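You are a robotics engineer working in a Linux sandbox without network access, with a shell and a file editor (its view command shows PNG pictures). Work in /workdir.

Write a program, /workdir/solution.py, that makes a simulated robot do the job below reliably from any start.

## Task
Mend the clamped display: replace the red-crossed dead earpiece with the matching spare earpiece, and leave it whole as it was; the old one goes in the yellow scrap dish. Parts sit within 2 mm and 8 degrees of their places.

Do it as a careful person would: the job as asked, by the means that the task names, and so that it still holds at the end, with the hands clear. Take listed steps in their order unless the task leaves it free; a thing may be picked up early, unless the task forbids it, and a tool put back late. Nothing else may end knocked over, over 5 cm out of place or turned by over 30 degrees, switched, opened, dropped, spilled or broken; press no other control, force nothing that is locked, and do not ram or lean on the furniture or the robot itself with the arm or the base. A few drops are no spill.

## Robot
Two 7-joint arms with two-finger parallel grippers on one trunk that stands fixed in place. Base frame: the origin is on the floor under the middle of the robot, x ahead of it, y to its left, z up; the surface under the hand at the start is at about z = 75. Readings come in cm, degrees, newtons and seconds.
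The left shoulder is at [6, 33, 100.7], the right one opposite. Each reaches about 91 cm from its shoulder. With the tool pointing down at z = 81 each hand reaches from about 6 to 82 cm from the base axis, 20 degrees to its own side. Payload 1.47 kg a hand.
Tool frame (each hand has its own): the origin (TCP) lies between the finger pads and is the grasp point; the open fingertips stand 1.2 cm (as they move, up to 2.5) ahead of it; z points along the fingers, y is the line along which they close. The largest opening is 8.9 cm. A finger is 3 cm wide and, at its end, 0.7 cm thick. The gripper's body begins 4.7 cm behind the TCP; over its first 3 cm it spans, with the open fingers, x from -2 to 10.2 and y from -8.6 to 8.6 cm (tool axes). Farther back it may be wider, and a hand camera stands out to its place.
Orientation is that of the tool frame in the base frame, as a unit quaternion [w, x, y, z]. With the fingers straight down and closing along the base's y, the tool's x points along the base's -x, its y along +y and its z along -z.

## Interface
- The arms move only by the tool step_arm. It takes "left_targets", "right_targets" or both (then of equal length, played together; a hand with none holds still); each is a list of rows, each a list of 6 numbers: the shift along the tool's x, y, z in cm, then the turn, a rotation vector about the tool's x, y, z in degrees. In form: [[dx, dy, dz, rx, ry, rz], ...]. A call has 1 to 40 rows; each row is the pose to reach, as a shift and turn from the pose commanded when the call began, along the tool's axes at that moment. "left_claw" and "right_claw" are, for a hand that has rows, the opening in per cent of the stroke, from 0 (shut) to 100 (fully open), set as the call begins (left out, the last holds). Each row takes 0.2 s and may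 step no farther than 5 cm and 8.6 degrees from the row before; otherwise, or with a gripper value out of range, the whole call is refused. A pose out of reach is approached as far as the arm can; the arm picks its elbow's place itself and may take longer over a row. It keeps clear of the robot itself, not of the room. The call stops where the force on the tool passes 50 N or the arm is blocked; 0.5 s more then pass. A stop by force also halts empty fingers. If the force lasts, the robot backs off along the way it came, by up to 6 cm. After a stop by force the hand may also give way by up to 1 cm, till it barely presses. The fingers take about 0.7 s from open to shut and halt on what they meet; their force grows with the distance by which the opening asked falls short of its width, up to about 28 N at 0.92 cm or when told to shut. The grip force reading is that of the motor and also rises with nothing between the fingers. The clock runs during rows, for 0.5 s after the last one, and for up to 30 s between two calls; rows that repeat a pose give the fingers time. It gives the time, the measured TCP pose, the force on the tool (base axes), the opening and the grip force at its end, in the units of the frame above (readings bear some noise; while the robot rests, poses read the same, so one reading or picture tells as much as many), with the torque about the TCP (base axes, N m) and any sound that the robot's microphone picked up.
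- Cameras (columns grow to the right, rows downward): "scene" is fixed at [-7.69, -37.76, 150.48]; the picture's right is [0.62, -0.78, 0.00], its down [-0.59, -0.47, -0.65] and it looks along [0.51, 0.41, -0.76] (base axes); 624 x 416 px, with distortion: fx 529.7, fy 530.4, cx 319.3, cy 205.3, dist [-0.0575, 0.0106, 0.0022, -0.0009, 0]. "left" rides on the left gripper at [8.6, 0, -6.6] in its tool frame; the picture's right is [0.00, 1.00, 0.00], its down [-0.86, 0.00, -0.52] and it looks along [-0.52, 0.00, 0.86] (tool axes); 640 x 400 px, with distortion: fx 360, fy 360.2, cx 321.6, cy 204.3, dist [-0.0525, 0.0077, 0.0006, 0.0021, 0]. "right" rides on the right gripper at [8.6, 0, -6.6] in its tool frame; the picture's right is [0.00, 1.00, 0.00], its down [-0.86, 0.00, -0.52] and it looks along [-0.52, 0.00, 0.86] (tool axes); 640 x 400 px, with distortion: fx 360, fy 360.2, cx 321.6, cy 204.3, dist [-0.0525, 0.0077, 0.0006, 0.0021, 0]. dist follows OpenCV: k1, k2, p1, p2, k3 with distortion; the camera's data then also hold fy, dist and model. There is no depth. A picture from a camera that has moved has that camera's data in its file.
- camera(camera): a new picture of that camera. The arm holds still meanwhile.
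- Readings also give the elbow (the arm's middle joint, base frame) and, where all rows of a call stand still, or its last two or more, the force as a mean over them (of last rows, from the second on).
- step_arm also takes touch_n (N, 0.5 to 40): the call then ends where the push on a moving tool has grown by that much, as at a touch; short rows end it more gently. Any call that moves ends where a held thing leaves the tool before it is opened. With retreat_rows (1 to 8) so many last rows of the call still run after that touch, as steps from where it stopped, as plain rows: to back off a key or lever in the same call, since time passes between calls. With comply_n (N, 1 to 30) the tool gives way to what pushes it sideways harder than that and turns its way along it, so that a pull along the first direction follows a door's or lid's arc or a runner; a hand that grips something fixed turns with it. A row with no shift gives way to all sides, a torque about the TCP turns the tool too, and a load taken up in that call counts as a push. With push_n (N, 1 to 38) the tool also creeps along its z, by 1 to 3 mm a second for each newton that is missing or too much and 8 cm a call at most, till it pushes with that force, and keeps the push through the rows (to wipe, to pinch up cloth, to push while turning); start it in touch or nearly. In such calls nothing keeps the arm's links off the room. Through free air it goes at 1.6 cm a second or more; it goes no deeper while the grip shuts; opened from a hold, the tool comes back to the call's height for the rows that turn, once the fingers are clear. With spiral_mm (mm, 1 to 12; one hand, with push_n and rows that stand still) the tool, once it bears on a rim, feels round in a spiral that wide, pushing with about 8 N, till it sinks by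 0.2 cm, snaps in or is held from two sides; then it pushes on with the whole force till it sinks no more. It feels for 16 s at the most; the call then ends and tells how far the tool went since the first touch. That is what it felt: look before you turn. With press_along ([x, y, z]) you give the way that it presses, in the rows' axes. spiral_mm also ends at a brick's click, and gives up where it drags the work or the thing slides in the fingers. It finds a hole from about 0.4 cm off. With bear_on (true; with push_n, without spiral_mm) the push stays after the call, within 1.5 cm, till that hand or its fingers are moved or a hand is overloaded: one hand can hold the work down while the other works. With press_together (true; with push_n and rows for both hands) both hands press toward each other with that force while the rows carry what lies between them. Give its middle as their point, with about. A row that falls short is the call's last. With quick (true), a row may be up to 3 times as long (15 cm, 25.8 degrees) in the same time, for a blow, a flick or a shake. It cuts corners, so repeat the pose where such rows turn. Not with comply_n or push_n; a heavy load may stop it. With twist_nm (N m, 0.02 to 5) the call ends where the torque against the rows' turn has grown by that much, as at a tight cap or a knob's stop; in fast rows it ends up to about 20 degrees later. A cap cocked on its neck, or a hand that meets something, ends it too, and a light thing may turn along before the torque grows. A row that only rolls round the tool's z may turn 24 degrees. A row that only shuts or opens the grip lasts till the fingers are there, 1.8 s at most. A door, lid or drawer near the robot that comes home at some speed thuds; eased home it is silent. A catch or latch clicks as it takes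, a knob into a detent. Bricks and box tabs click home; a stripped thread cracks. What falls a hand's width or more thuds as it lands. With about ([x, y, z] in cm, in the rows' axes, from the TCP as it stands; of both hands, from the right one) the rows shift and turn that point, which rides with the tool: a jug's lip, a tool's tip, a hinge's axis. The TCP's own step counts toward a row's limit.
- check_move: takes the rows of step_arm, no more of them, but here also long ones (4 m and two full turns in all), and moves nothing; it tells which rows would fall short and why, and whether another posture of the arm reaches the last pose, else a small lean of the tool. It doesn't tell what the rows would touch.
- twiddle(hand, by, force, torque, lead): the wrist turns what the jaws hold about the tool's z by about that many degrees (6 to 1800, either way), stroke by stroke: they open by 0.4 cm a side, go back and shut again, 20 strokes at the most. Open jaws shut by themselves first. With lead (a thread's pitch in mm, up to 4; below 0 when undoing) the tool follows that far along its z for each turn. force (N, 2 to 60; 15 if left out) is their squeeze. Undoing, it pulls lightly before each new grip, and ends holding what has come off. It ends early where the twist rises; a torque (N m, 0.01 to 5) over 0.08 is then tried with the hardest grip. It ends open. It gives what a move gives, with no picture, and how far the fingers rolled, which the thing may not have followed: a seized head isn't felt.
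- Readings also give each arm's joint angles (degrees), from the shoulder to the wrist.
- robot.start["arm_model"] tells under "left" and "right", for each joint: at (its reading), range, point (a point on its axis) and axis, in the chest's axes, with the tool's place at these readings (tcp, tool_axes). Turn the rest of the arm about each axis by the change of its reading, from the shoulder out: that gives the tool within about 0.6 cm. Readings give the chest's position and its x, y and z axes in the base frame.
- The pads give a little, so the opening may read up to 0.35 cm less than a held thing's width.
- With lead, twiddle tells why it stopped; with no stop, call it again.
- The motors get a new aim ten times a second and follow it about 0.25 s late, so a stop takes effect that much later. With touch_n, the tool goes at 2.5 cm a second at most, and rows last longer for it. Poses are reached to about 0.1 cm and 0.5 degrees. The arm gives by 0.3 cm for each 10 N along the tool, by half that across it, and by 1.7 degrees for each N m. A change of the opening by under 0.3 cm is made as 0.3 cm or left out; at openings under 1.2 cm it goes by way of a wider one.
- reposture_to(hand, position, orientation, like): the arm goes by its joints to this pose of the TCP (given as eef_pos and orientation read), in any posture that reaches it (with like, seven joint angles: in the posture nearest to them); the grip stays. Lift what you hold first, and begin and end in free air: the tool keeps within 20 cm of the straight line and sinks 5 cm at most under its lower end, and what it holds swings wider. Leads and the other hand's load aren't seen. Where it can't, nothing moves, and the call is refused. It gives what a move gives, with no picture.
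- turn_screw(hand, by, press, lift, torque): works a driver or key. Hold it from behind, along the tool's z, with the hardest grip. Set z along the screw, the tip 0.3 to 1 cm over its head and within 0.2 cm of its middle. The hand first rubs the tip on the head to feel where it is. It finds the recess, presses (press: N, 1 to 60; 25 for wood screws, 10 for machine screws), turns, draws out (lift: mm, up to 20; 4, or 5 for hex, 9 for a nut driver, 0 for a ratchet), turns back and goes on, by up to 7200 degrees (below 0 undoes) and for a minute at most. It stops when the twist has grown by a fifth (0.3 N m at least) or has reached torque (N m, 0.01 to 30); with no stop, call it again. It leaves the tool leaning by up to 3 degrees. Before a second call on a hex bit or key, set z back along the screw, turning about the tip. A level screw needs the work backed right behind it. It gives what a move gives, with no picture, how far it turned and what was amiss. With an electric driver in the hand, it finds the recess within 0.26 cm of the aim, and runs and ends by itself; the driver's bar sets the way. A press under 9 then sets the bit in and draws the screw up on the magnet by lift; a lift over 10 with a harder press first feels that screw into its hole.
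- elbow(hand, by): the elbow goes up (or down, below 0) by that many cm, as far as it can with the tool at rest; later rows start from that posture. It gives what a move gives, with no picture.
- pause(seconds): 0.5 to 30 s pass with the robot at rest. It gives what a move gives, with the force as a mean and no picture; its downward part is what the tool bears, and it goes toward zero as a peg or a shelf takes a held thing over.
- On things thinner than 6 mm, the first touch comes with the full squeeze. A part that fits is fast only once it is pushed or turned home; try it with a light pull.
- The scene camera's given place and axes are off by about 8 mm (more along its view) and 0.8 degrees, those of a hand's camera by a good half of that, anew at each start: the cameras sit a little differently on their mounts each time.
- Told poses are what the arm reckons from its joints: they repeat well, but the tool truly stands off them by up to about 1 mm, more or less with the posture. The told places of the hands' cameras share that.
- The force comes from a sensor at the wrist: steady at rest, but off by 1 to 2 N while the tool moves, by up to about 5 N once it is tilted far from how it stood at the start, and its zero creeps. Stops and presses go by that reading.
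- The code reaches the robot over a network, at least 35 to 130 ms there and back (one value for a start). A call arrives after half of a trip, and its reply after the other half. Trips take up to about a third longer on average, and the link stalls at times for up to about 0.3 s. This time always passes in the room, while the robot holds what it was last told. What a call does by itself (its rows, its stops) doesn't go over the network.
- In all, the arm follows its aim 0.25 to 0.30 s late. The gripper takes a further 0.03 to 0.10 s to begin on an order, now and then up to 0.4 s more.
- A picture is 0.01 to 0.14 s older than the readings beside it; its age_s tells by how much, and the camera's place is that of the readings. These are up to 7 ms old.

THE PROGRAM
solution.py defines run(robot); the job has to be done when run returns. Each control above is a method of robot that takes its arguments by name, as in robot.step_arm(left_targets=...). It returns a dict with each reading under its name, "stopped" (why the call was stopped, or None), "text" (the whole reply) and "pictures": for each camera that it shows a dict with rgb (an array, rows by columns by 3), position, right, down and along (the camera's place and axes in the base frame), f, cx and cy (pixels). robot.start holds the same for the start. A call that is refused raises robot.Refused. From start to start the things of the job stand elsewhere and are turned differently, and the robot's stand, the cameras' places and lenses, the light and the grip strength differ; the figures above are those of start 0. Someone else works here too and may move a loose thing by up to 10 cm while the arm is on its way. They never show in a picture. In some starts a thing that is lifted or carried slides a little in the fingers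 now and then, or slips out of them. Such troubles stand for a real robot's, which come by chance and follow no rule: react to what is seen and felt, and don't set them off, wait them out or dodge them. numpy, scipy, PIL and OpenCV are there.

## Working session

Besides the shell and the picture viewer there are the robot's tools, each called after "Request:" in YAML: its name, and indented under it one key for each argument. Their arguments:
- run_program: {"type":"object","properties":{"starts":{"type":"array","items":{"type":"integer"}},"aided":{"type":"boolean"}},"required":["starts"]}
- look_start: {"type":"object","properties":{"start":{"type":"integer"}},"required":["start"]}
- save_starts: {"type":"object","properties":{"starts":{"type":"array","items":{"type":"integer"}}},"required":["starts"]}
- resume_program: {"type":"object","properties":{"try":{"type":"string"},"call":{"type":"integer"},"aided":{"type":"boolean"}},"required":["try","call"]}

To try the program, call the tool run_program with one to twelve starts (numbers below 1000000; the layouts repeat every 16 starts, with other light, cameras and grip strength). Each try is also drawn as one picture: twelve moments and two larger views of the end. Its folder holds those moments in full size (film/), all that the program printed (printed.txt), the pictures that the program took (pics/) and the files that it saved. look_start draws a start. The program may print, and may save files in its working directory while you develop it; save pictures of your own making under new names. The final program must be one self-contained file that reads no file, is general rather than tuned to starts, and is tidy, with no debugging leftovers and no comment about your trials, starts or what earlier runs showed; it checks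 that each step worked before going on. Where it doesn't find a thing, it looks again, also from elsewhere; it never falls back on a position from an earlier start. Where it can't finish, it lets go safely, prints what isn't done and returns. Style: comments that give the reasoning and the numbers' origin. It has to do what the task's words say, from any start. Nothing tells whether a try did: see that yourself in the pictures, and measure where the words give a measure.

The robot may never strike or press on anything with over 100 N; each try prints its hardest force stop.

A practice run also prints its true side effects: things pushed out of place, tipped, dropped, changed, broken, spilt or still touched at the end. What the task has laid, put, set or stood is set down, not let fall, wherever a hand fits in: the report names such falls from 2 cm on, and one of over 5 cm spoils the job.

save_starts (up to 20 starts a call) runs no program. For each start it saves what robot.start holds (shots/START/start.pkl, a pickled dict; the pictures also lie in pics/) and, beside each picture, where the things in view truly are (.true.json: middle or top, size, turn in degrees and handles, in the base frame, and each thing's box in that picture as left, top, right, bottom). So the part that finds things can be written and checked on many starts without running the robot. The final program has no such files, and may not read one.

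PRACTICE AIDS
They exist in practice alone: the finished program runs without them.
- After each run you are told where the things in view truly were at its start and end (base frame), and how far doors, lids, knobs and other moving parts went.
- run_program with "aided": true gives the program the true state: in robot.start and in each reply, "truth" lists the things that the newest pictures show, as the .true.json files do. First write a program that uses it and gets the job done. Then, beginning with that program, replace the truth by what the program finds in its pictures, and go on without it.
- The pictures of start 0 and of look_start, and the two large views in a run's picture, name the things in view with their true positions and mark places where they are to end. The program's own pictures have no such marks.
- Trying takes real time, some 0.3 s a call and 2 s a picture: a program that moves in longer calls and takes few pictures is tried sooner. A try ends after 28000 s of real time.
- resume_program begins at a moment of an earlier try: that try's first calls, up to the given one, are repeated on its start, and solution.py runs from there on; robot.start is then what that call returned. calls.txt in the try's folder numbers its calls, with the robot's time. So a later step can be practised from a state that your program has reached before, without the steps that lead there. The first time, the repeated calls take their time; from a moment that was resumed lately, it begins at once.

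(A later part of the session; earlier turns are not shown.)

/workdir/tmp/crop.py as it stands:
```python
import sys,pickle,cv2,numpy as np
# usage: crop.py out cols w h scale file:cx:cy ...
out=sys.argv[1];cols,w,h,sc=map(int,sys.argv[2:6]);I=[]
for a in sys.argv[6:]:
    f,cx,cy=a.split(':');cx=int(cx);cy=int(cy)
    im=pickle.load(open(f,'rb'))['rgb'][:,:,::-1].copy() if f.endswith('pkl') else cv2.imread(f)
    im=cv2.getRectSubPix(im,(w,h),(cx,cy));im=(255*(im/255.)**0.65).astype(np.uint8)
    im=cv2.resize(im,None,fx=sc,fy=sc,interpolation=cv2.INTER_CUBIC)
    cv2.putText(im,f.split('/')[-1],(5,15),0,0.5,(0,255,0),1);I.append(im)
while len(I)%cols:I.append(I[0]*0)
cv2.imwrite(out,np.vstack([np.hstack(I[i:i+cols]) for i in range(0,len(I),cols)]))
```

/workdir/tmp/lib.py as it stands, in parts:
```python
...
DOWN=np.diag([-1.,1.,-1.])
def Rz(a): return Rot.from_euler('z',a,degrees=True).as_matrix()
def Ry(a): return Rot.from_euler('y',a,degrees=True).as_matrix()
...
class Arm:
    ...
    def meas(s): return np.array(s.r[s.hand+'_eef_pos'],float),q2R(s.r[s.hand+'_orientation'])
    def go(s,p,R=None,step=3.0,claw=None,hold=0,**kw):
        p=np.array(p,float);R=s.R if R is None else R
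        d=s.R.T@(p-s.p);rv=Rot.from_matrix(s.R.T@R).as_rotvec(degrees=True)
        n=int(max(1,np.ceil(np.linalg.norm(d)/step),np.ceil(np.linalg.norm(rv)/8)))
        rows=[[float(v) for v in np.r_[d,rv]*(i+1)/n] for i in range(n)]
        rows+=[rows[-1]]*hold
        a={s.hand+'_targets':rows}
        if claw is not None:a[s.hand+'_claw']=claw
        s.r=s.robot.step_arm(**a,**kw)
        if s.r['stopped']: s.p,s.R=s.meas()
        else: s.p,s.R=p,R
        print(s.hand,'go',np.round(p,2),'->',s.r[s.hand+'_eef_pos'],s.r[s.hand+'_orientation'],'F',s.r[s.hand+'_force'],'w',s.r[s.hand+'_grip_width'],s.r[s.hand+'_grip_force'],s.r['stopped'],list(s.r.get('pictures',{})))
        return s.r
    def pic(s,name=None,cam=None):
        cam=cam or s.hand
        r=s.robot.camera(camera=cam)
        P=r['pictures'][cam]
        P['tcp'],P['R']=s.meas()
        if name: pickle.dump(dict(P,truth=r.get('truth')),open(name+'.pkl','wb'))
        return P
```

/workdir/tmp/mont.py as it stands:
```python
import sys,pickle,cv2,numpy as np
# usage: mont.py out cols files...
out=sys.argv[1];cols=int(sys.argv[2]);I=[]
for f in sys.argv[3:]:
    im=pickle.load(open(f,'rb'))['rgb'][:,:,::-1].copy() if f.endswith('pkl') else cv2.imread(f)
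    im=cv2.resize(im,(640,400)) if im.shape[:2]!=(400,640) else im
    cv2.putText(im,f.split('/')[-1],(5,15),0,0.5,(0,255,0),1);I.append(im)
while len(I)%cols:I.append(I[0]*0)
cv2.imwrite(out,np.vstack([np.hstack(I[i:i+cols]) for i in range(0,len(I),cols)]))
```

View /workdir/tmp/a.png

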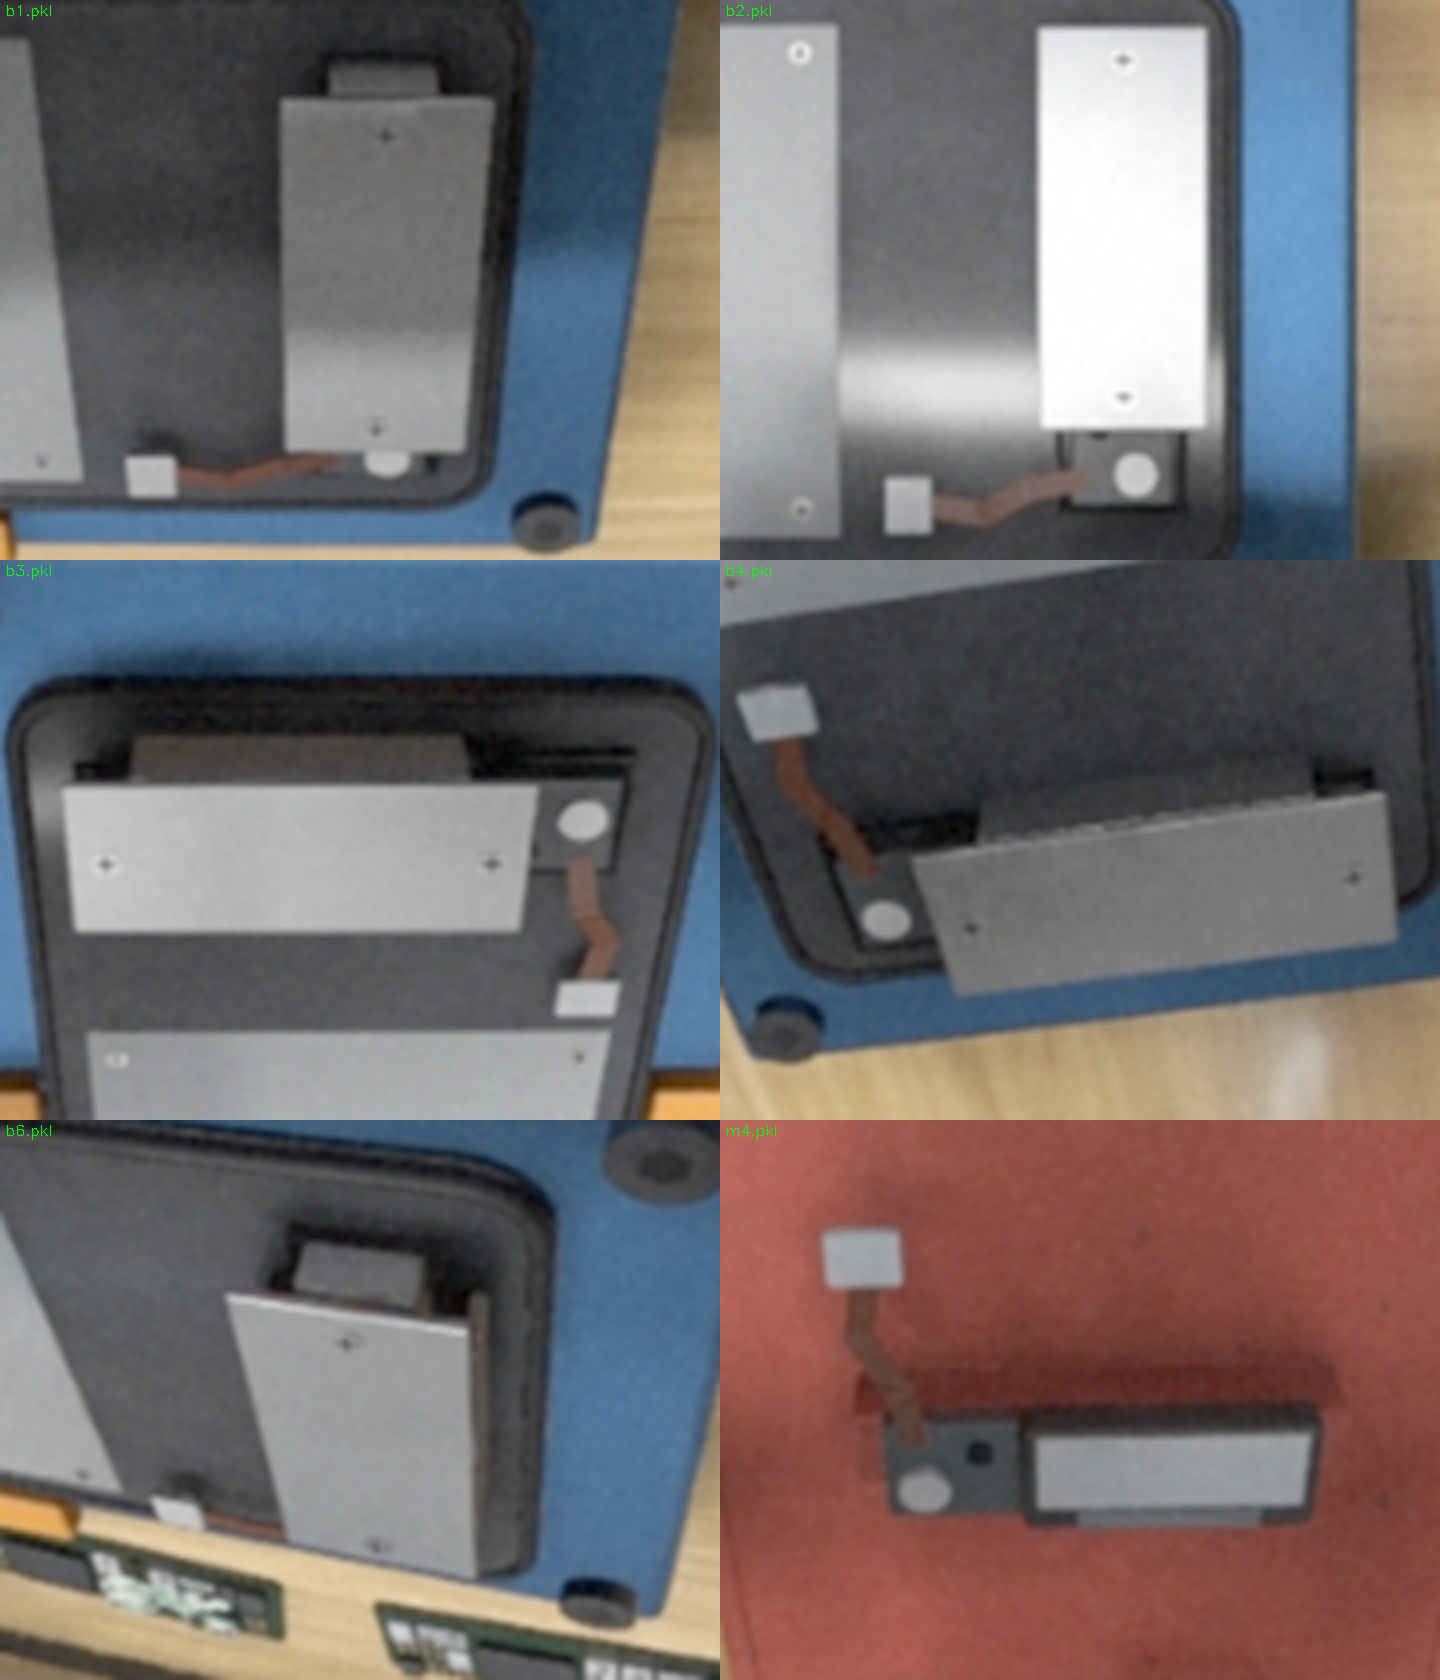

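```bash
cd /workdir; python3 - <<'E'
s=open('tmp/lib.py').read()
s=s.replace("""        if s.r['stopped']: s.p,s.R=s.meas()
""","""        mp,mR=s.meas()
        if s.r['stopped'] or np.linalg.norm(mp-p)>0.6 or Rot.from_matrix(mR.T@R).magnitude()>0.03: s.p,s.R=mp,mR
""").replace("s.r['stopped'],list(s.r.get('pictures',{})))","s.r['stopped'],[l for l in s.r['text'].split('\\n') if not l.startswith(('left','right','time','chest'))])")
s+='''
def truth(r): return {t['name']:t for t in r['truth'] if 'centre' in t}
'''
open('tmp/lib.py','w').write(s)
E
cat tmp/lib.py > solution.py; cat >> solution.py <<'E'
def run(robot):
    T=truth(robot.start)
    b=np.array(T['earpiece bracket']['centre']); m=np.array(T['matching spare earpiece']['centre'])
    L=Arm(robot,'left');A=Arm(robot,'right')
    L.go([40,30,105])
    A.go([43,4,85],DOWN)
    for c in [100,60,40,30,22,15,10,0]:
        A.go([43,4,78.2],DOWN,claw=c,hold=4);A.pic('f%d'%c)
        A.go([43,4,75.5],DOWN,step=0.07,touch_n=2.0)
        r=robot.pause(seconds=0.6);print('   rest',r['right_eef_pos'],r['right_force'],r['right_grip_width'])
        A.r=r;A.pic('t%d'%c)
        A.go([43,4,78.2],DOWN,hold=2)
    print(A.r['text'])
E
```

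```text
(no output)
```

Request:
run_program:
  starts: [0]
  aided: true

```text
start 0: the program ran to its end; ended at 73 s after 50 calls; force stops 0; side effects: none; picture: runs/003_start0/film.png
truly, at the start (base frame, cm): matching spare earpiece middle [33.3, -7.1, 76.2], turned -100.0 degrees; earpiece bracket middle [43.2, -8.0, 77.1], turned -90.0 degrees; red-crossed dead earpiece middle [44.4, -9.0, 76.9], turned -90.0 degrees; yellow scrap dish top [36.3, -26.7, 75.4], turned -69.0 degrees; test button middle [54.5, 12.5, 77.3], slid to -0.0 (shut 0.0, open 0.2); glue brush middle [52.0, 3.8, 75.4], turned -90.0 degrees; speaker tester middle [57.5, 15.5, 76.3], turned -90.0 degrees; broad spare earpiece middle [34.1, -1.5, 76.2], turned -100.0 degrees; charging pad middle [59.5, 3.2, 75.5], turned -90.0 degrees; logic board middle [53.5, -6.0, 75.1], turned -86.0 degrees; yellow scrap dish middle [36.3, -26.7, 75.8], turned -69.0 degrees; heat dial middle [55.3, 26.4, 77.9], turned to 0.0 degrees (shut 0.0, open 180.0); cleaner lid middle [63.3, -13.5, 86.7], turned to -0.0 degrees (shut 0.0, open 105.0); curing button middle [57.0, -34.0, 81.3], slid to -0.0 (shut 0.0, open 0.2); red spares mat middle [32.8, -8.9, 75.5], turned -100.0 degrees; glue pot lid middle [53.8, -20.3, 76.6], turned -90.0 degrees
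truly, at the end (base frame, cm): earpiece bracket middle [43.2, -8.0, 77.1], turned -90.0 degrees; red-crossed dead earpiece middle [44.4, -9.0, 76.9], turned -90.0 degrees; yellow scrap dish top [36.3, -26.7, 75.4], turned -69.0 degrees; glue brush middle [52.0, 3.8, 75.4], turned -90.0 degrees; broad spare earpiece middle [34.1, -1.5, 76.2], turned -100.0 degrees; test button middle [54.5, 12.5, 77.3], slid to -0.0 (shut 0.0, open 0.2); logic board middle [53.5, -6.0, 75.1], turned -86.0 degrees; red spares mat middle [32.8, -8.9, 75.5], turned -100.0 degrees; charging pad middle [59.5, 3.2, 75.5], turned -90.0 degrees; speaker tester middle [57.5, 15.5, 76.3], turned -90.0 degrees; narrow spare earpiece middle [32.4, -12.1, 76.2], turned -100.0 degrees; logic board middle [53.5, -13.5, 75.1], turned -95.0 degrees; heat dial middle [55.3, 26.4, 77.9], turned to 0.0 degrees (shut 0.0, open 180.0); glue pot lid middle [53.8, -20.3, 76.6], turned -90.0 degrees; ultraviolet glue pot middle [53.8, -20.3, 75.9], turned -90.0 degrees; cleaner start button middle [57.6, -18.5, 78.3], slid to -0.0 (shut 0.0, open 0.2)
truly, parts that move: test button slides from 0 (shut) to 2 (open) mm: -0 at the start, -0 to -0 on the way, -0 at the end; heat dial turns from 0 (shut) to 180 (open) degrees: 0 at the start, 0 to 0 on the way, 0 at the end; cleaner lid turns from 0 (shut) to 105 (open) degrees: -0 at the start, -0 to -0 on the way, -0 at the end; curing button slides from 0 (shut) to 2 (open) mm: -0 at the start, -0 to -0 on the way, -0 at the end; heating plate switch turns from -9 (shut) to 9 (open) degrees: -9 at the start, -9 to -9 on the way, -9 at the end; cleaner start button slides from 0 (shut) to 2 (open) mm: -0 at the start, -0 to -0 on the way, -0 at the end
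ommanded pose now lies on the row's line, as far along as the tool got"]
   rest [43.0, 3.96, 77.48] [-0.3, 0.0, 0.3] 1.27
right go [43.   4.  78.2] -> [42.94, 4.03, 78.17] [-0.001, 0.0, 1.0, -0.001] F [-0.1, 0.0, -0.1] w 1.27 0.0 None []
right go [43.   4.  78.2] -> [42.94, 4.03, 78.17] [-0.001, 0.0, 1.0, -0.001] F [0.0, -0.1, -0.1] w 0.81 0.1 None []
right go [43.   4.  75.5] -> [42.9, 4.0, 77.46] [-0.001, 0.0, 1.0, -0.001] F [-0.1, -0.2, 0.2] w 0.81 0.0 stopped in row 13 (right hand): the force on the tool changed by as much as was asked; the commanded pose now lies on the row's line, as far along as the tool got ["stopped in row 13 (right hand): the force on the tool changed by as much as was asked; the commanded pose now lies on the row's line, as far along as the tool got"]
   rest [42.91, 4.0, 77.46] [-0.1, -0.1, 0.3] 0.81
right go [43.   4.  78.2] -> [43.07, 3.98, 78.17] [-0.001, 0.0, 1.0, -0.001] F [0.0, 0.1, 0.0] w 0.81 0.0 None []
right go [43.   4.  78.2] -> [43.06, 3.97, 78.17] [0.003, 0.0, 1.0, 0.002] F [-0.2, 0.0, 0.0] w 0.0 22.5 None []
right go [43.   4.  75.5] -> [43.02, 4.03, 77.4] [0.003, 0.0, 1.0, 0.002] F [0.0, 0.0, 0.6] w 0.0 22.3 stopped in row 14 (right hand): the force on the tool changed by as much as was asked; the commanded pose now lies on the row's line, as far along as the tool got ["stopped in row 14 (right hand): the force on the tool changed by as much as was asked; the commanded pose now lies on the row's line, as far along as the tool got"]
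   rest [43.02, 4.03, 77.4] [0.0, 0.0, 0.4] 0.0
right go [43.   4.  78.2] -> [43.09, 3.96, 78.2] [-0.001, 0.0, 1.0, -0.001] F [-0.2, 0.0, -0.2] w 0.0 22.7 None []
time_s: 72.7
left_eef_pos: [39.98, 30.02, 105.02]
left_orientation: [0.0, 0.0, 1.0, 0.0]
left_force: [0.0, 0.2, -0.3]
left_mean force: [-0.21, 0.14, -0.12]
left_ft_torque: [-0.04, 0.0, 0.0]
left_grip_width: 8.89
left_grip_force: 0.0
left_joint angles: [17.5, -27.5, -9.9, 128.9, -4.7, 78.3, -170.4]
left_elbow: [-2.2, 36.49, 129.1]
right_eef_pos: [43.09, 3.96, 78.2]
right_orientation: [-0.001, 0.0, 1.0, -0.001]
right_force: [-0.2, 0.0, -0.2]
right_mean force: [-0.2, -0.18, -0.07]
right_ft_torque: [0.0, -0.02, -0.01]
right_grip_width: 0.0
right_grip_force: 22.7
right_joint angles: [81.4, 32.4, -38.8, 114.5, 29.3, 43.3, -155.0]
right_elbow: [12.12, -14.59, 123.28]
right joints allow a turn about the tool's z of: [350.0, -80.0]
chest position: [-0.01, -0.01, 100.7]
chest axes: [[1.0, 0.0, 0.0], [0.0, 1.0, 0.0], [0.0, 0.0, 1.0]]
```

```bash
cd /workdir; cut -c1-130 runs/003_start0/printed.txt | head -36; R=runs/003_start0; python3 tmp/mont.py tmp/a.png 2 $R/t30.pkl $R/t22.pkl $R/t10.pkl $R/t0.pkl
```

```text
left go [ 40.  30. 105.] -> [39.95, 30.07, 105.04] [0.001, 0.0, 1.0, -0.001] F [0.0, -0.1, 0.4] w 8.89 0.1 None []
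right go [43.  4. 85.] -> [43.07, 3.98, 85.04] [-0.001, 0.0, 1.0, -0.003] F [0.1, 0.0, 0.5] w 8.89 0.0 None []
right go [43.   4.  78.2] -> [43.04, 3.95, 78.18] [-0.001, 0.0, 1.0, -0.002] F [0.1, 0.0, 0.3] w 8.89 0.1 None []
right go [43.   4.  75.5] -> [43.03, 3.95, 76.18] [-0.001, 0.0, 1.0, -0.001] F [0.2, 0.0, 0.5] w 8.89 0.1 stopped in row 33 (right
   rest [43.03, 3.96, 76.18] [0.0, -0.2, 0.3] 8.89
right go [43.   4.  78.2] -> [43.05, 4.02, 78.17] [0.002, 0.0, 1.0, 0.001] F [-0.1, 0.0, 0.1] w 8.89 0.1 None []
right go [43.   4.  78.2] -> [43.05, 4.02, 78.16] [0.002, 0.0, 1.0, 0.001] F [0.0, -0.1, 0.1] w 5.28 0.1 None []
right go [43.   4.  75.5] -> [42.99, 4.0, 77.21] [0.002, -0.001, 1.0, 0.001] F [0.0, 0.1, 0.6] w 5.28 0.6 stopped in row 17 (right
   rest [42.99, 4.0, 77.21] [-0.1, 0.1, 0.6] 5.28
right go [43.   4.  78.2] -> [43.03, 4.04, 78.24] [-0.001, 0.0, 1.0, -0.001] F [-0.1, 0.1, -0.1] w 5.28 0.1 None []
right go [43.   4.  78.2] -> [43.02, 4.04, 78.23] [-0.001, 0.0, 1.0, -0.001] F [-0.1, 0.1, -0.1] w 3.59 0.1 None []
right go [43.   4.  75.5] -> [43.02, 4.05, 77.41] [-0.001, 0.0, 1.0, -0.001] F [0.0, -0.2, 0.4] w 3.59 0.0 stopped in row 14 (righ
   rest [43.02, 4.06, 77.41] [0.1, -0.2, 0.2] 3.59
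right go [43.   4.  78.2] -> [43.0, 4.02, 78.17] [-0.001, 0.0, 1.0, -0.001] F [-0.1, 0.0, -0.1] w 3.59 0.1 None []
right go [43.   4.  78.2] -> [43.0, 4.02, 78.17] [-0.001, 0.0, 1.0, -0.001] F [-0.1, 0.0, -0.1] w 2.68 0.0 None []
right go [43.   4.  75.5] -> [42.99, 4.03, 77.49] [-0.001, 0.0, 1.0, -0.001] F [-0.2, -0.1, 0.6] w 2.68 0.0 stopped in row 13 (rig
   rest [43.0, 4.03, 77.49] [-0.1, -0.2, 0.4] 2.68
right go [43.   4.  78.2] -> [42.99, 3.91, 78.18] [0.003, 0.0, 1.0, 0.002] F [0.1, -0.1, 0.0] w 2.68 0.1 None []
right go [43.   4.  78.2] -> [43.0, 3.91, 78.17] [0.003, 0.0, 1.0, 0.002] F [0.0, -0.1, 0.1] w 2.0 0.0 None []
right go [43.   4.  75.5] -> [43.01, 4.01, 77.51] [0.003, 0.0, 1.0, 0.002] F [-0.3, -0.3, 0.6] w 2.0 0.1 stopped in row 12 (right 
   rest [43.02, 4.01, 77.51] [-0.2, -0.1, 0.5] 2.0
right go [43.   4.  78.2] -> [42.98, 3.99, 78.17] [-0.001, 0.0, 1.0, -0.001] F [0.1, -0.2, 0.1] w 2.0 0.0 None []
right go [43.   4.  78.2] -> [42.98, 3.99, 78.17] [-0.001, 0.0, 1.0, -0.001] F [0.1, -0.2, 0.1] w 1.27 0.1 None []
right go [43.   4.  75.5] -> [43.0, 3.96, 77.48] [-0.001, 0.0, 1.0, -0.001] F [-0.1, -0.2, 0.3] w 1.27 0.1 stopped in row 13 (righ
   rest [43.0, 3.96, 77.48] [-0.3, 0.0, 0.3] 1.27
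right go [43.   4.  78.2] -> [42.94, 4.03, 78.17] [-0.001, 0.0, 1.0, -0.001] F [-0.1, 0.0, -0.1] w 1.27 0.0 None []
right go [43.   4.  78.2] -> [42.94, 4.03, 78.17] [-0.001, 0.0, 1.0, -0.001] F [0.0, -0.1, -0.1] w 0.81 0.1 None []
right go [43.   4.  75.5] -> [42.9, 4.0, 77.46] [-0.001, 0.0, 1.0, -0.001] F [-0.1, -0.2, 0.2] w 0.81 0.0 stopped in row 13 (right
   rest [42.91, 4.0, 77.46] [-0.1, -0.1, 0.3] 0.81
right go [43.   4.  78.2] -> [43.07, 3.98, 78.17] [-0.001, 0.0, 1.0, -0.001] F [0.0, 0.1, 0.0] w 0.81 0.0 None []
right go [43.   4.  78.2] -> [43.06, 3.97, 78.17] [0.003, 0.0, 1.0, 0.002] F [-0.2, 0.0, 0.0] w 0.0 22.5 None []
right go [43.   4.  75.5] -> [43.02, 4.03, 77.4] [0.003, 0.0, 1.0, 0.002] F [0.0, 0.0, 0.6] w 0.0 22.3 stopped in row 14 (right ha
   rest [43.02, 4.03, 77.4] [0.0, 0.0, 0.4] 0.0
right go [43.   4.  78.2] -> [43.09, 3.96, 78.2] [-0.001, 0.0, 1.0, -0.001] F [-0.2, 0.0, -0.2] w 0.0 22.7 None []
time_s: 72.7
left_eef_pos: [39.98, 30.02, 105.02]
```

View /workdir/tmp/a.png

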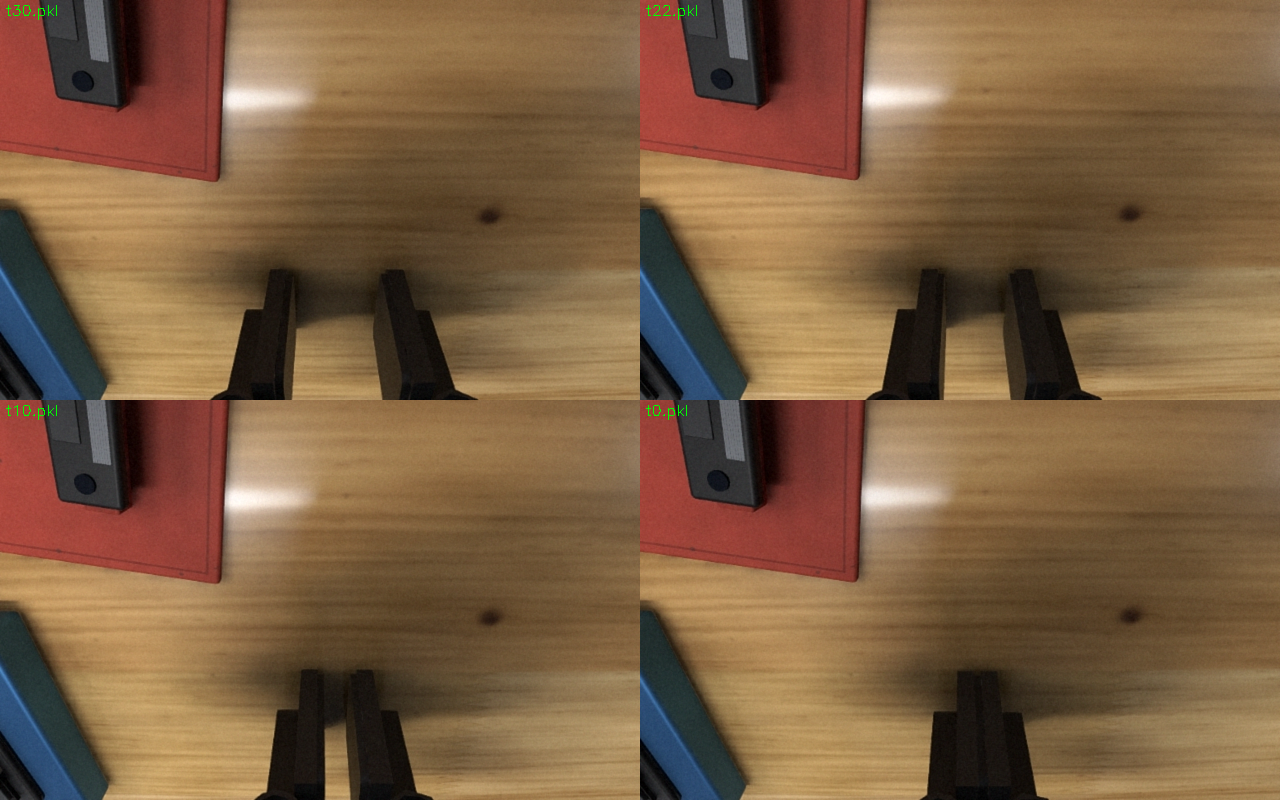

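```bash
cd /workdir; python3 - <<'E'
s=open('tmp/lib.py').read()
s=s.replace("s.r['stopped'],[l for l in s.r['text'].split('\\n') if not l.startswith(('left','right','time','chest'))])","[l[:110] for l in s.r['text'].split('\\n') if not l.startswith(('left','right','time','chest'))])")
s+='''
def show(r):
    for t in r.get('truth') or []:
        if any(k in t['name'] for k in ['bracket','selfie','dead','matching']): print('    ',t['name'],t['centre'],t['size'],t['yaw'],t['tilt'],t['foot_top_z'])
def tour(A,b,tag):
    A.go(b+[0,0,6],DOWN)
    A.go(b+[6.5,0,3.6],Ry(31)@DOWN,hold=2);A.pic(tag+'0')
    A.go(b+[1.5,0,3.6],DOWN,hold=2);A.pic(tag+'1')
    A.go(b+[0,0,3.6],Ry(-25)@DOWN,hold=2);A.pic(tag+'2')
    A.go(b+[0,0,3.6],DOWN)
    A.go(b+[0,0,3.6],Rz(-90)@DOWN,hold=2);A.pic(tag+'3')
    A.go(b+[0,0,3.6],Rz(-90)@Ry(-25)@DOWN,hold=2);A.pic(tag+'4')
    A.go(b+[0,0,3.6],DOWN)
    A.go(b+[0,0,3.6],Rz(70)@Ry(-10)@DOWN,hold=2);A.pic(tag+'5')
    A.go(b+[0,0,6],DOWN)
'''
open('tmp/lib.py','w').write(s)
E
cat tmp/lib.py > solution.py; cat >> solution.py <<'E'
def run(robot):
    T=truth(robot.start)
    b=np.array(T['earpiece bracket']['centre']); m=np.array(T['matching spare earpiece']['centre'])
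    L=Arm(robot,'left');A=Arm(robot,'right')
    L.go([40,30,105])
    A.go(b+[0,0,5],DOWN,claw=30,hold=2)
    A.go([b[0],b[1],80.1],DOWN,hold=2);A.pic('g0')
    A.go([b[0],b[1],79.0],DOWN,step=0.07,touch_n=1.5);A.pic('g1')
    A.go(A.p+[0,0,0.15],DOWN,hold=2)
    z=A.p[2]
    A.go(A.p,claw=15,hold=4);A.pic('g2');show(A.r)
    A.go(A.p+[0,0,1.5],step=0.1,touch_n=10);A.pic('g3');show(A.r)
    A.go(A.p+[0,0,2]);A.pic('g4');show(A.r)
    A.go([43,4,82])
    A.go([43,4,78.2],hold=2)
    A.go([43,4,77.0],step=0.07,touch_n=1.5);A.pic('g5');show(A.r)
    A.go(A.p,claw=32,hold=4);A.pic('g6');show(A.r)
    A.go(A.p+[0,0,5]);A.pic('g7');show(A.r)
    A.go(A.p,claw=100)
    tour(A,b,'c')
E
```

```text
(no output)
```

Request:
run_program:
  starts: [0]
  aided: true

```text
start 0: the program ran to its end; ended at 52 s after 38 calls; force stops 0; side effects: none; picture: runs/004_start0/film.png
truly, at the start (base frame, cm): matching spare earpiece middle [33.3, -7.1, 76.2], turned -100.0 degrees; earpiece bracket middle [43.2, -8.0, 77.1], turned -90.0 degrees; red-crossed dead earpiece middle [44.4, -9.0, 76.9], turned -90.0 degrees; yellow scrap dish top [36.3, -26.7, 75.4], turned -69.0 degrees; test button middle [54.5, 12.5, 77.3], slid to -0.0 (shut 0.0, open 0.2); glue brush middle [52.0, 3.8, 75.4], turned -90.0 degrees; speaker tester middle [57.5, 15.5, 76.3], turned -90.0 degrees; broad spare earpiece middle [34.1, -1.5, 76.2], turned -100.0 degrees; charging pad middle [59.5, 3.2, 75.5], turned -90.0 degrees; logic board middle [53.5, -6.0, 75.1], turned -86.0 degrees; yellow scrap dish middle [36.3, -26.7, 75.8], turned -69.0 degrees; heat dial middle [55.3, 26.4, 77.9], turned to 0.0 degrees (shut 0.0, open 180.0); cleaner lid middle [63.3, -13.5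, 86.7], turned to -0.0 degrees (shut 0.0, open 105.0); curing button middle [57.0, -34.0, 81.3], slid to -0.0 (shut 0.0, open 0.2); red spares mat middle [32.8, -8.9, 75.5], turned -100.0 degrees; glue pot lid middle [53.8, -20.3, 76.6], turned -90.0 degrees
truly, at the end (base frame, cm): matching spare earpiece middle [33.3, -7.1, 76.2], turned -100.0 degrees; selfie camera middle [42.4, -8.0, 77.0], turned -90.0 degrees; earpiece bracket middle [42.9, 4.0, 75.4], turned -90.0 degrees; red-crossed dead earpiece middle [44.4, -9.0, 76.9], turned -90.0 degrees; red spares mat middle [32.8, -8.9, 75.5], turned -100.0 degrees; logic board middle [53.5, -6.0, 75.1], turned -86.0 degrees; broad spare earpiece middle [34.1, -1.5, 76.2], turned -100.0 degrees; narrow spare earpiece middle [32.4, -12.1, 76.2], turned -100.0 degrees; logic board middle [53.5, -13.5, 75.1], turned -95.0 degrees; glue brush middle [52.0, 3.8, 75.4], turned -90.0 degrees; glue pot lid middle [53.8, -20.3, 76.6], turned -90.0 degrees; ultraviolet glue pot middle [53.8, -20.3, 75.9], turned -90.0 degrees; cleaner start button middle [58.1, -17.9, 78.3], slid to -0.0 (shut 0.0, open 0.2); charging pad middle [59.5, 3.2, 75.5], turned -90.0 degrees; cleaner lid middle [64.1, -13.4, 86.7], turned to -0.0 degrees (shut 0.0, open 105.0); ultrasonic cleaner middle [64.3, -13.4, 80.7], turned -94.0 degrees
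truly, parts that move: test button slides from 0 (shut) to 2 (open) mm: -0 at the start, -0 to -0 on the way, -0 at the end; heat dial turns from 0 (shut) to 180 (open) degrees: 0 at the start, 0 to 0 on the way, 0 at the end; cleaner lid turns from 0 (shut) to 105 (open) degrees: -0 at the start, -0 to -0 on the way, -0 at the end; curing button slides from 0 (shut) to 2 (open) mm: -0 at the start, -0 to -0 on the way, -0 at the end; heating plate switch turns from -9 (shut) to 9 (open) degrees: -9 at the start, -9 to -9 on the way, -9 at the end; cleaner start button slides from 0 (shut) to 2 (open) mm: -0 at the start, -0 to -0 on the way, -0 at the end
ght go [43.  4. 77.] -> [42.96, 4.02, 77.56] [0.001, 0.001, 1.0, 0.001] F [-0.1, -0.1, 0.7] w 1.77 16.8 ['stopped in row 12 (right hand): the force on the tool changed by as much as was asked; the commanded pose now ']
     matching spare earpiece [33.3, -7.1, 76.2] [3.2, 4.1, 0.5] -100.0 0 [76.0, 76.5]
     selfie camera [42.4, -8.0, 77.0] [0.9, 2.4, 0.6] -90.0 0 [76.7, 77.3]
     earpiece bracket [42.9, 4.0, 75.4] [1.8, 4.2, 0.7] -90.0 0 [75.0, 75.7]
     red-crossed dead earpiece [44.4, -9.0, 76.9] [3.2, 4.1, 0.5] -90.0 0 [76.7, 77.2]
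right go [42.96  4.02 77.56] -> [42.96, 4.02, 77.56] [0.001, 0.001, 1.0, 0.001] F [-0.1, 0.0, 0.3] w 2.81 0.0 []
     matching spare earpiece [33.3, -7.1, 76.2] [3.2, 4.1, 0.5] -100.0 0 [76.0, 76.5]
     earpiece bracket [42.9, 4.0, 75.4] [1.8, 4.2, 0.7] -90.0 0 [75.0, 75.7]
     red-crossed dead earpiece [44.4, -9.0, 76.9] [3.2, 4.1, 0.5] -90.0 0 [76.7, 77.2]
right go [42.96  4.02 82.56] -> [42.95, 4.06, 82.5] [0.001, 0.0, 1.0, 0.001] F [-0.4, 0.0, -0.1] w 2.81 0.0 []
     matching spare earpiece [33.3, -7.1, 76.2] [3.2, 4.1, 0.5] -100.0 0 [76.0, 76.5]
     earpiece bracket [42.9, 4.0, 75.4] [1.8, 4.2, 0.7] -90.0 0 [75.0, 75.7]
     red-crossed dead earpiece [44.4, -9.0, 76.9] [3.2, 4.1, 0.5] -90.0 0 [76.7, 77.2]
right go [42.96  4.02 82.56] -> [43.01, 4.03, 82.57] [0.001, 0.001, 1.0, 0.001] F [0.1, -0.2, 0.0] w 8.89 0.2 []
right go [43.2 -8.  83.1] -> [43.25, -7.96, 83.07] [-0.003, -0.001, 1.0, 0.0] F [0.0, 0.0, 0.2] w 8.89 0.1 []
right go [49.7 -8.  80.7] -> [49.76, -7.53, 81.27] [-0.243, -0.006, 0.97, -0.004] F [-8.8, 3.3, 11.8] w 8.89 0.1 []
right go [44.7 -8.  80.7] -> [44.67, -8.36, 80.39] [-0.024, 0.005, 1.0, 0.002] F [0.0, 0.0, 0.0] w 8.89 0.1 []
right go [43.2 -8.  80.7] -> [43.15, -8.03, 80.68] [0.216, -0.002, 0.976, 0.0] F [0.0, -0.2, 0.1] w 8.89 0.1 []
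right go [43.2 -8.  80.7] -> [43.2, -8.0, 80.67] [-0.001, -0.002, 1.0, 0.0] F [-0.1, -0.3, 0.1] w 8.89 0.0 []
right go [43.2 -8.  80.7] -> [43.19, -8.02, 80.72] [-0.002, 0.706, 0.708, 0.0] F [0.0, -0.1, 0.1] w 8.89 0.0 []
right go [43.2 -8.  80.7] -> [43.2, -8.04, 80.73] [0.152, 0.691, 0.691, -0.152] F [0.1, -0.1, 0.2] w 8.89 0.0 []
right go [43.2 -8.  80.7] -> [43.21, -7.99, 80.75] [-0.001, 0.0, 1.0, 0.0] F [0.2, -0.1, 0.1] w 8.89 0.0 []
right go [43.2 -8.  80.7] -> [43.23, -8.05, 80.74] [0.069, -0.57, 0.817, 0.051] F [-0.3, -0.3, 0.1] w 8.89 0.0 []
right go [43.2 -8.  83.1] -> [43.23, -8.11, 83.15] [-0.001, 0.001, 1.0, -0.002] F [0.0, -0.2, 0.1] w 8.89 0.1 []
```

```bash
cd /workdir; R=runs/004_start0; grep -v '^   ' $R/printed.txt | cut -c1-150 | head -12;  python3 tmp/mont.py tmp/a.png 2 $R/g0.pkl $R/g2.pkl $R/g3.pkl $R/g4.pkl $R/g5.pkl $R/g7.pkl;  python3 tmp/crop.py tmp/b.png 2 180 140 4 $R/c0.pkl:330:140 $R/c1.pkl:320:255 $R/c2.pkl:345:270 $R/c3.pkl:345:270 $R/c4.pkl:345:265 $R/c5.pkl:325:265
```

```text
left go [ 40.  30. 105.] -> [39.98, 30.05, 105.04] [0.0, 0.0, 1.0, -0.001] F [-0.2, -0.1, 0.3] w 8.89 0.1 []
right go [43.2 -8.  82.1] -> [43.19, -8.04, 82.16] [0.001, 0.0, 1.0, 0.0] F [-0.1, -0.2, 0.0] w 2.68 0.0 []
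right go [43.2 -8.  80.1] -> [43.24, -8.02, 80.09] [0.0, 0.0, 1.0, 0.001] F [0.0, -0.1, 0.2] w 2.68 0.1 []
right go [43.2 -8.  79. ] -> [43.23, -8.0, 79.2] [0.0, 0.001, 1.0, 0.0] F [0.0, -0.2, 0.3] w 2.68 0.1 ['stopped in row 16 (right hand): the force on t
right go [43.23 -8.   79.35] -> [43.24, -8.0, 79.29] [0.001, 0.0, 1.0, 0.001] F [0.0, -0.1, -0.1] w 2.68 0.0 []
right go [43.23 -8.   79.35] -> [43.24, -7.99, 79.29] [0.001, 0.0, 1.0, 0.001] F [0.0, -0.1, 0.0] w 1.77 16.2 []
right go [43.23 -8.   80.85] -> [43.24, -8.02, 80.84] [0.001, 0.0, 1.0, 0.001] F [-0.1, 0.0, 0.1] w 1.77 16.1 ['heard: pop']
right go [43.23 -8.   82.85] -> [43.24, -8.01, 82.89] [0.001, 0.0, 1.0, 0.001] F [-0.3, 0.1, 0.0] w 1.77 16.7 []
right go [43.  4. 82.] -> [42.99, 3.93, 82.03] [0.001, 0.001, 1.0, 0.0] F [0.4, -0.5, 0.1] w 1.77 16.6 []
right go [43.   4.  78.2] -> [42.96, 4.02, 78.14] [0.001, 0.0, 1.0, 0.001] F [0.0, 0.1, 0.1] w 1.77 15.8 []
right go [43.  4. 77.] -> [42.96, 4.02, 77.56] [0.001, 0.001, 1.0, 0.001] F [-0.1, -0.1, 0.7] w 1.77 16.8 ['stopped in row 12 (right hand): the force 
right go [42.96  4.02 77.56] -> [42.96, 4.02, 77.56] [0.001, 0.001, 1.0, 0.001] F [-0.1, 0.0, 0.3] w 2.81 0.0 []
```

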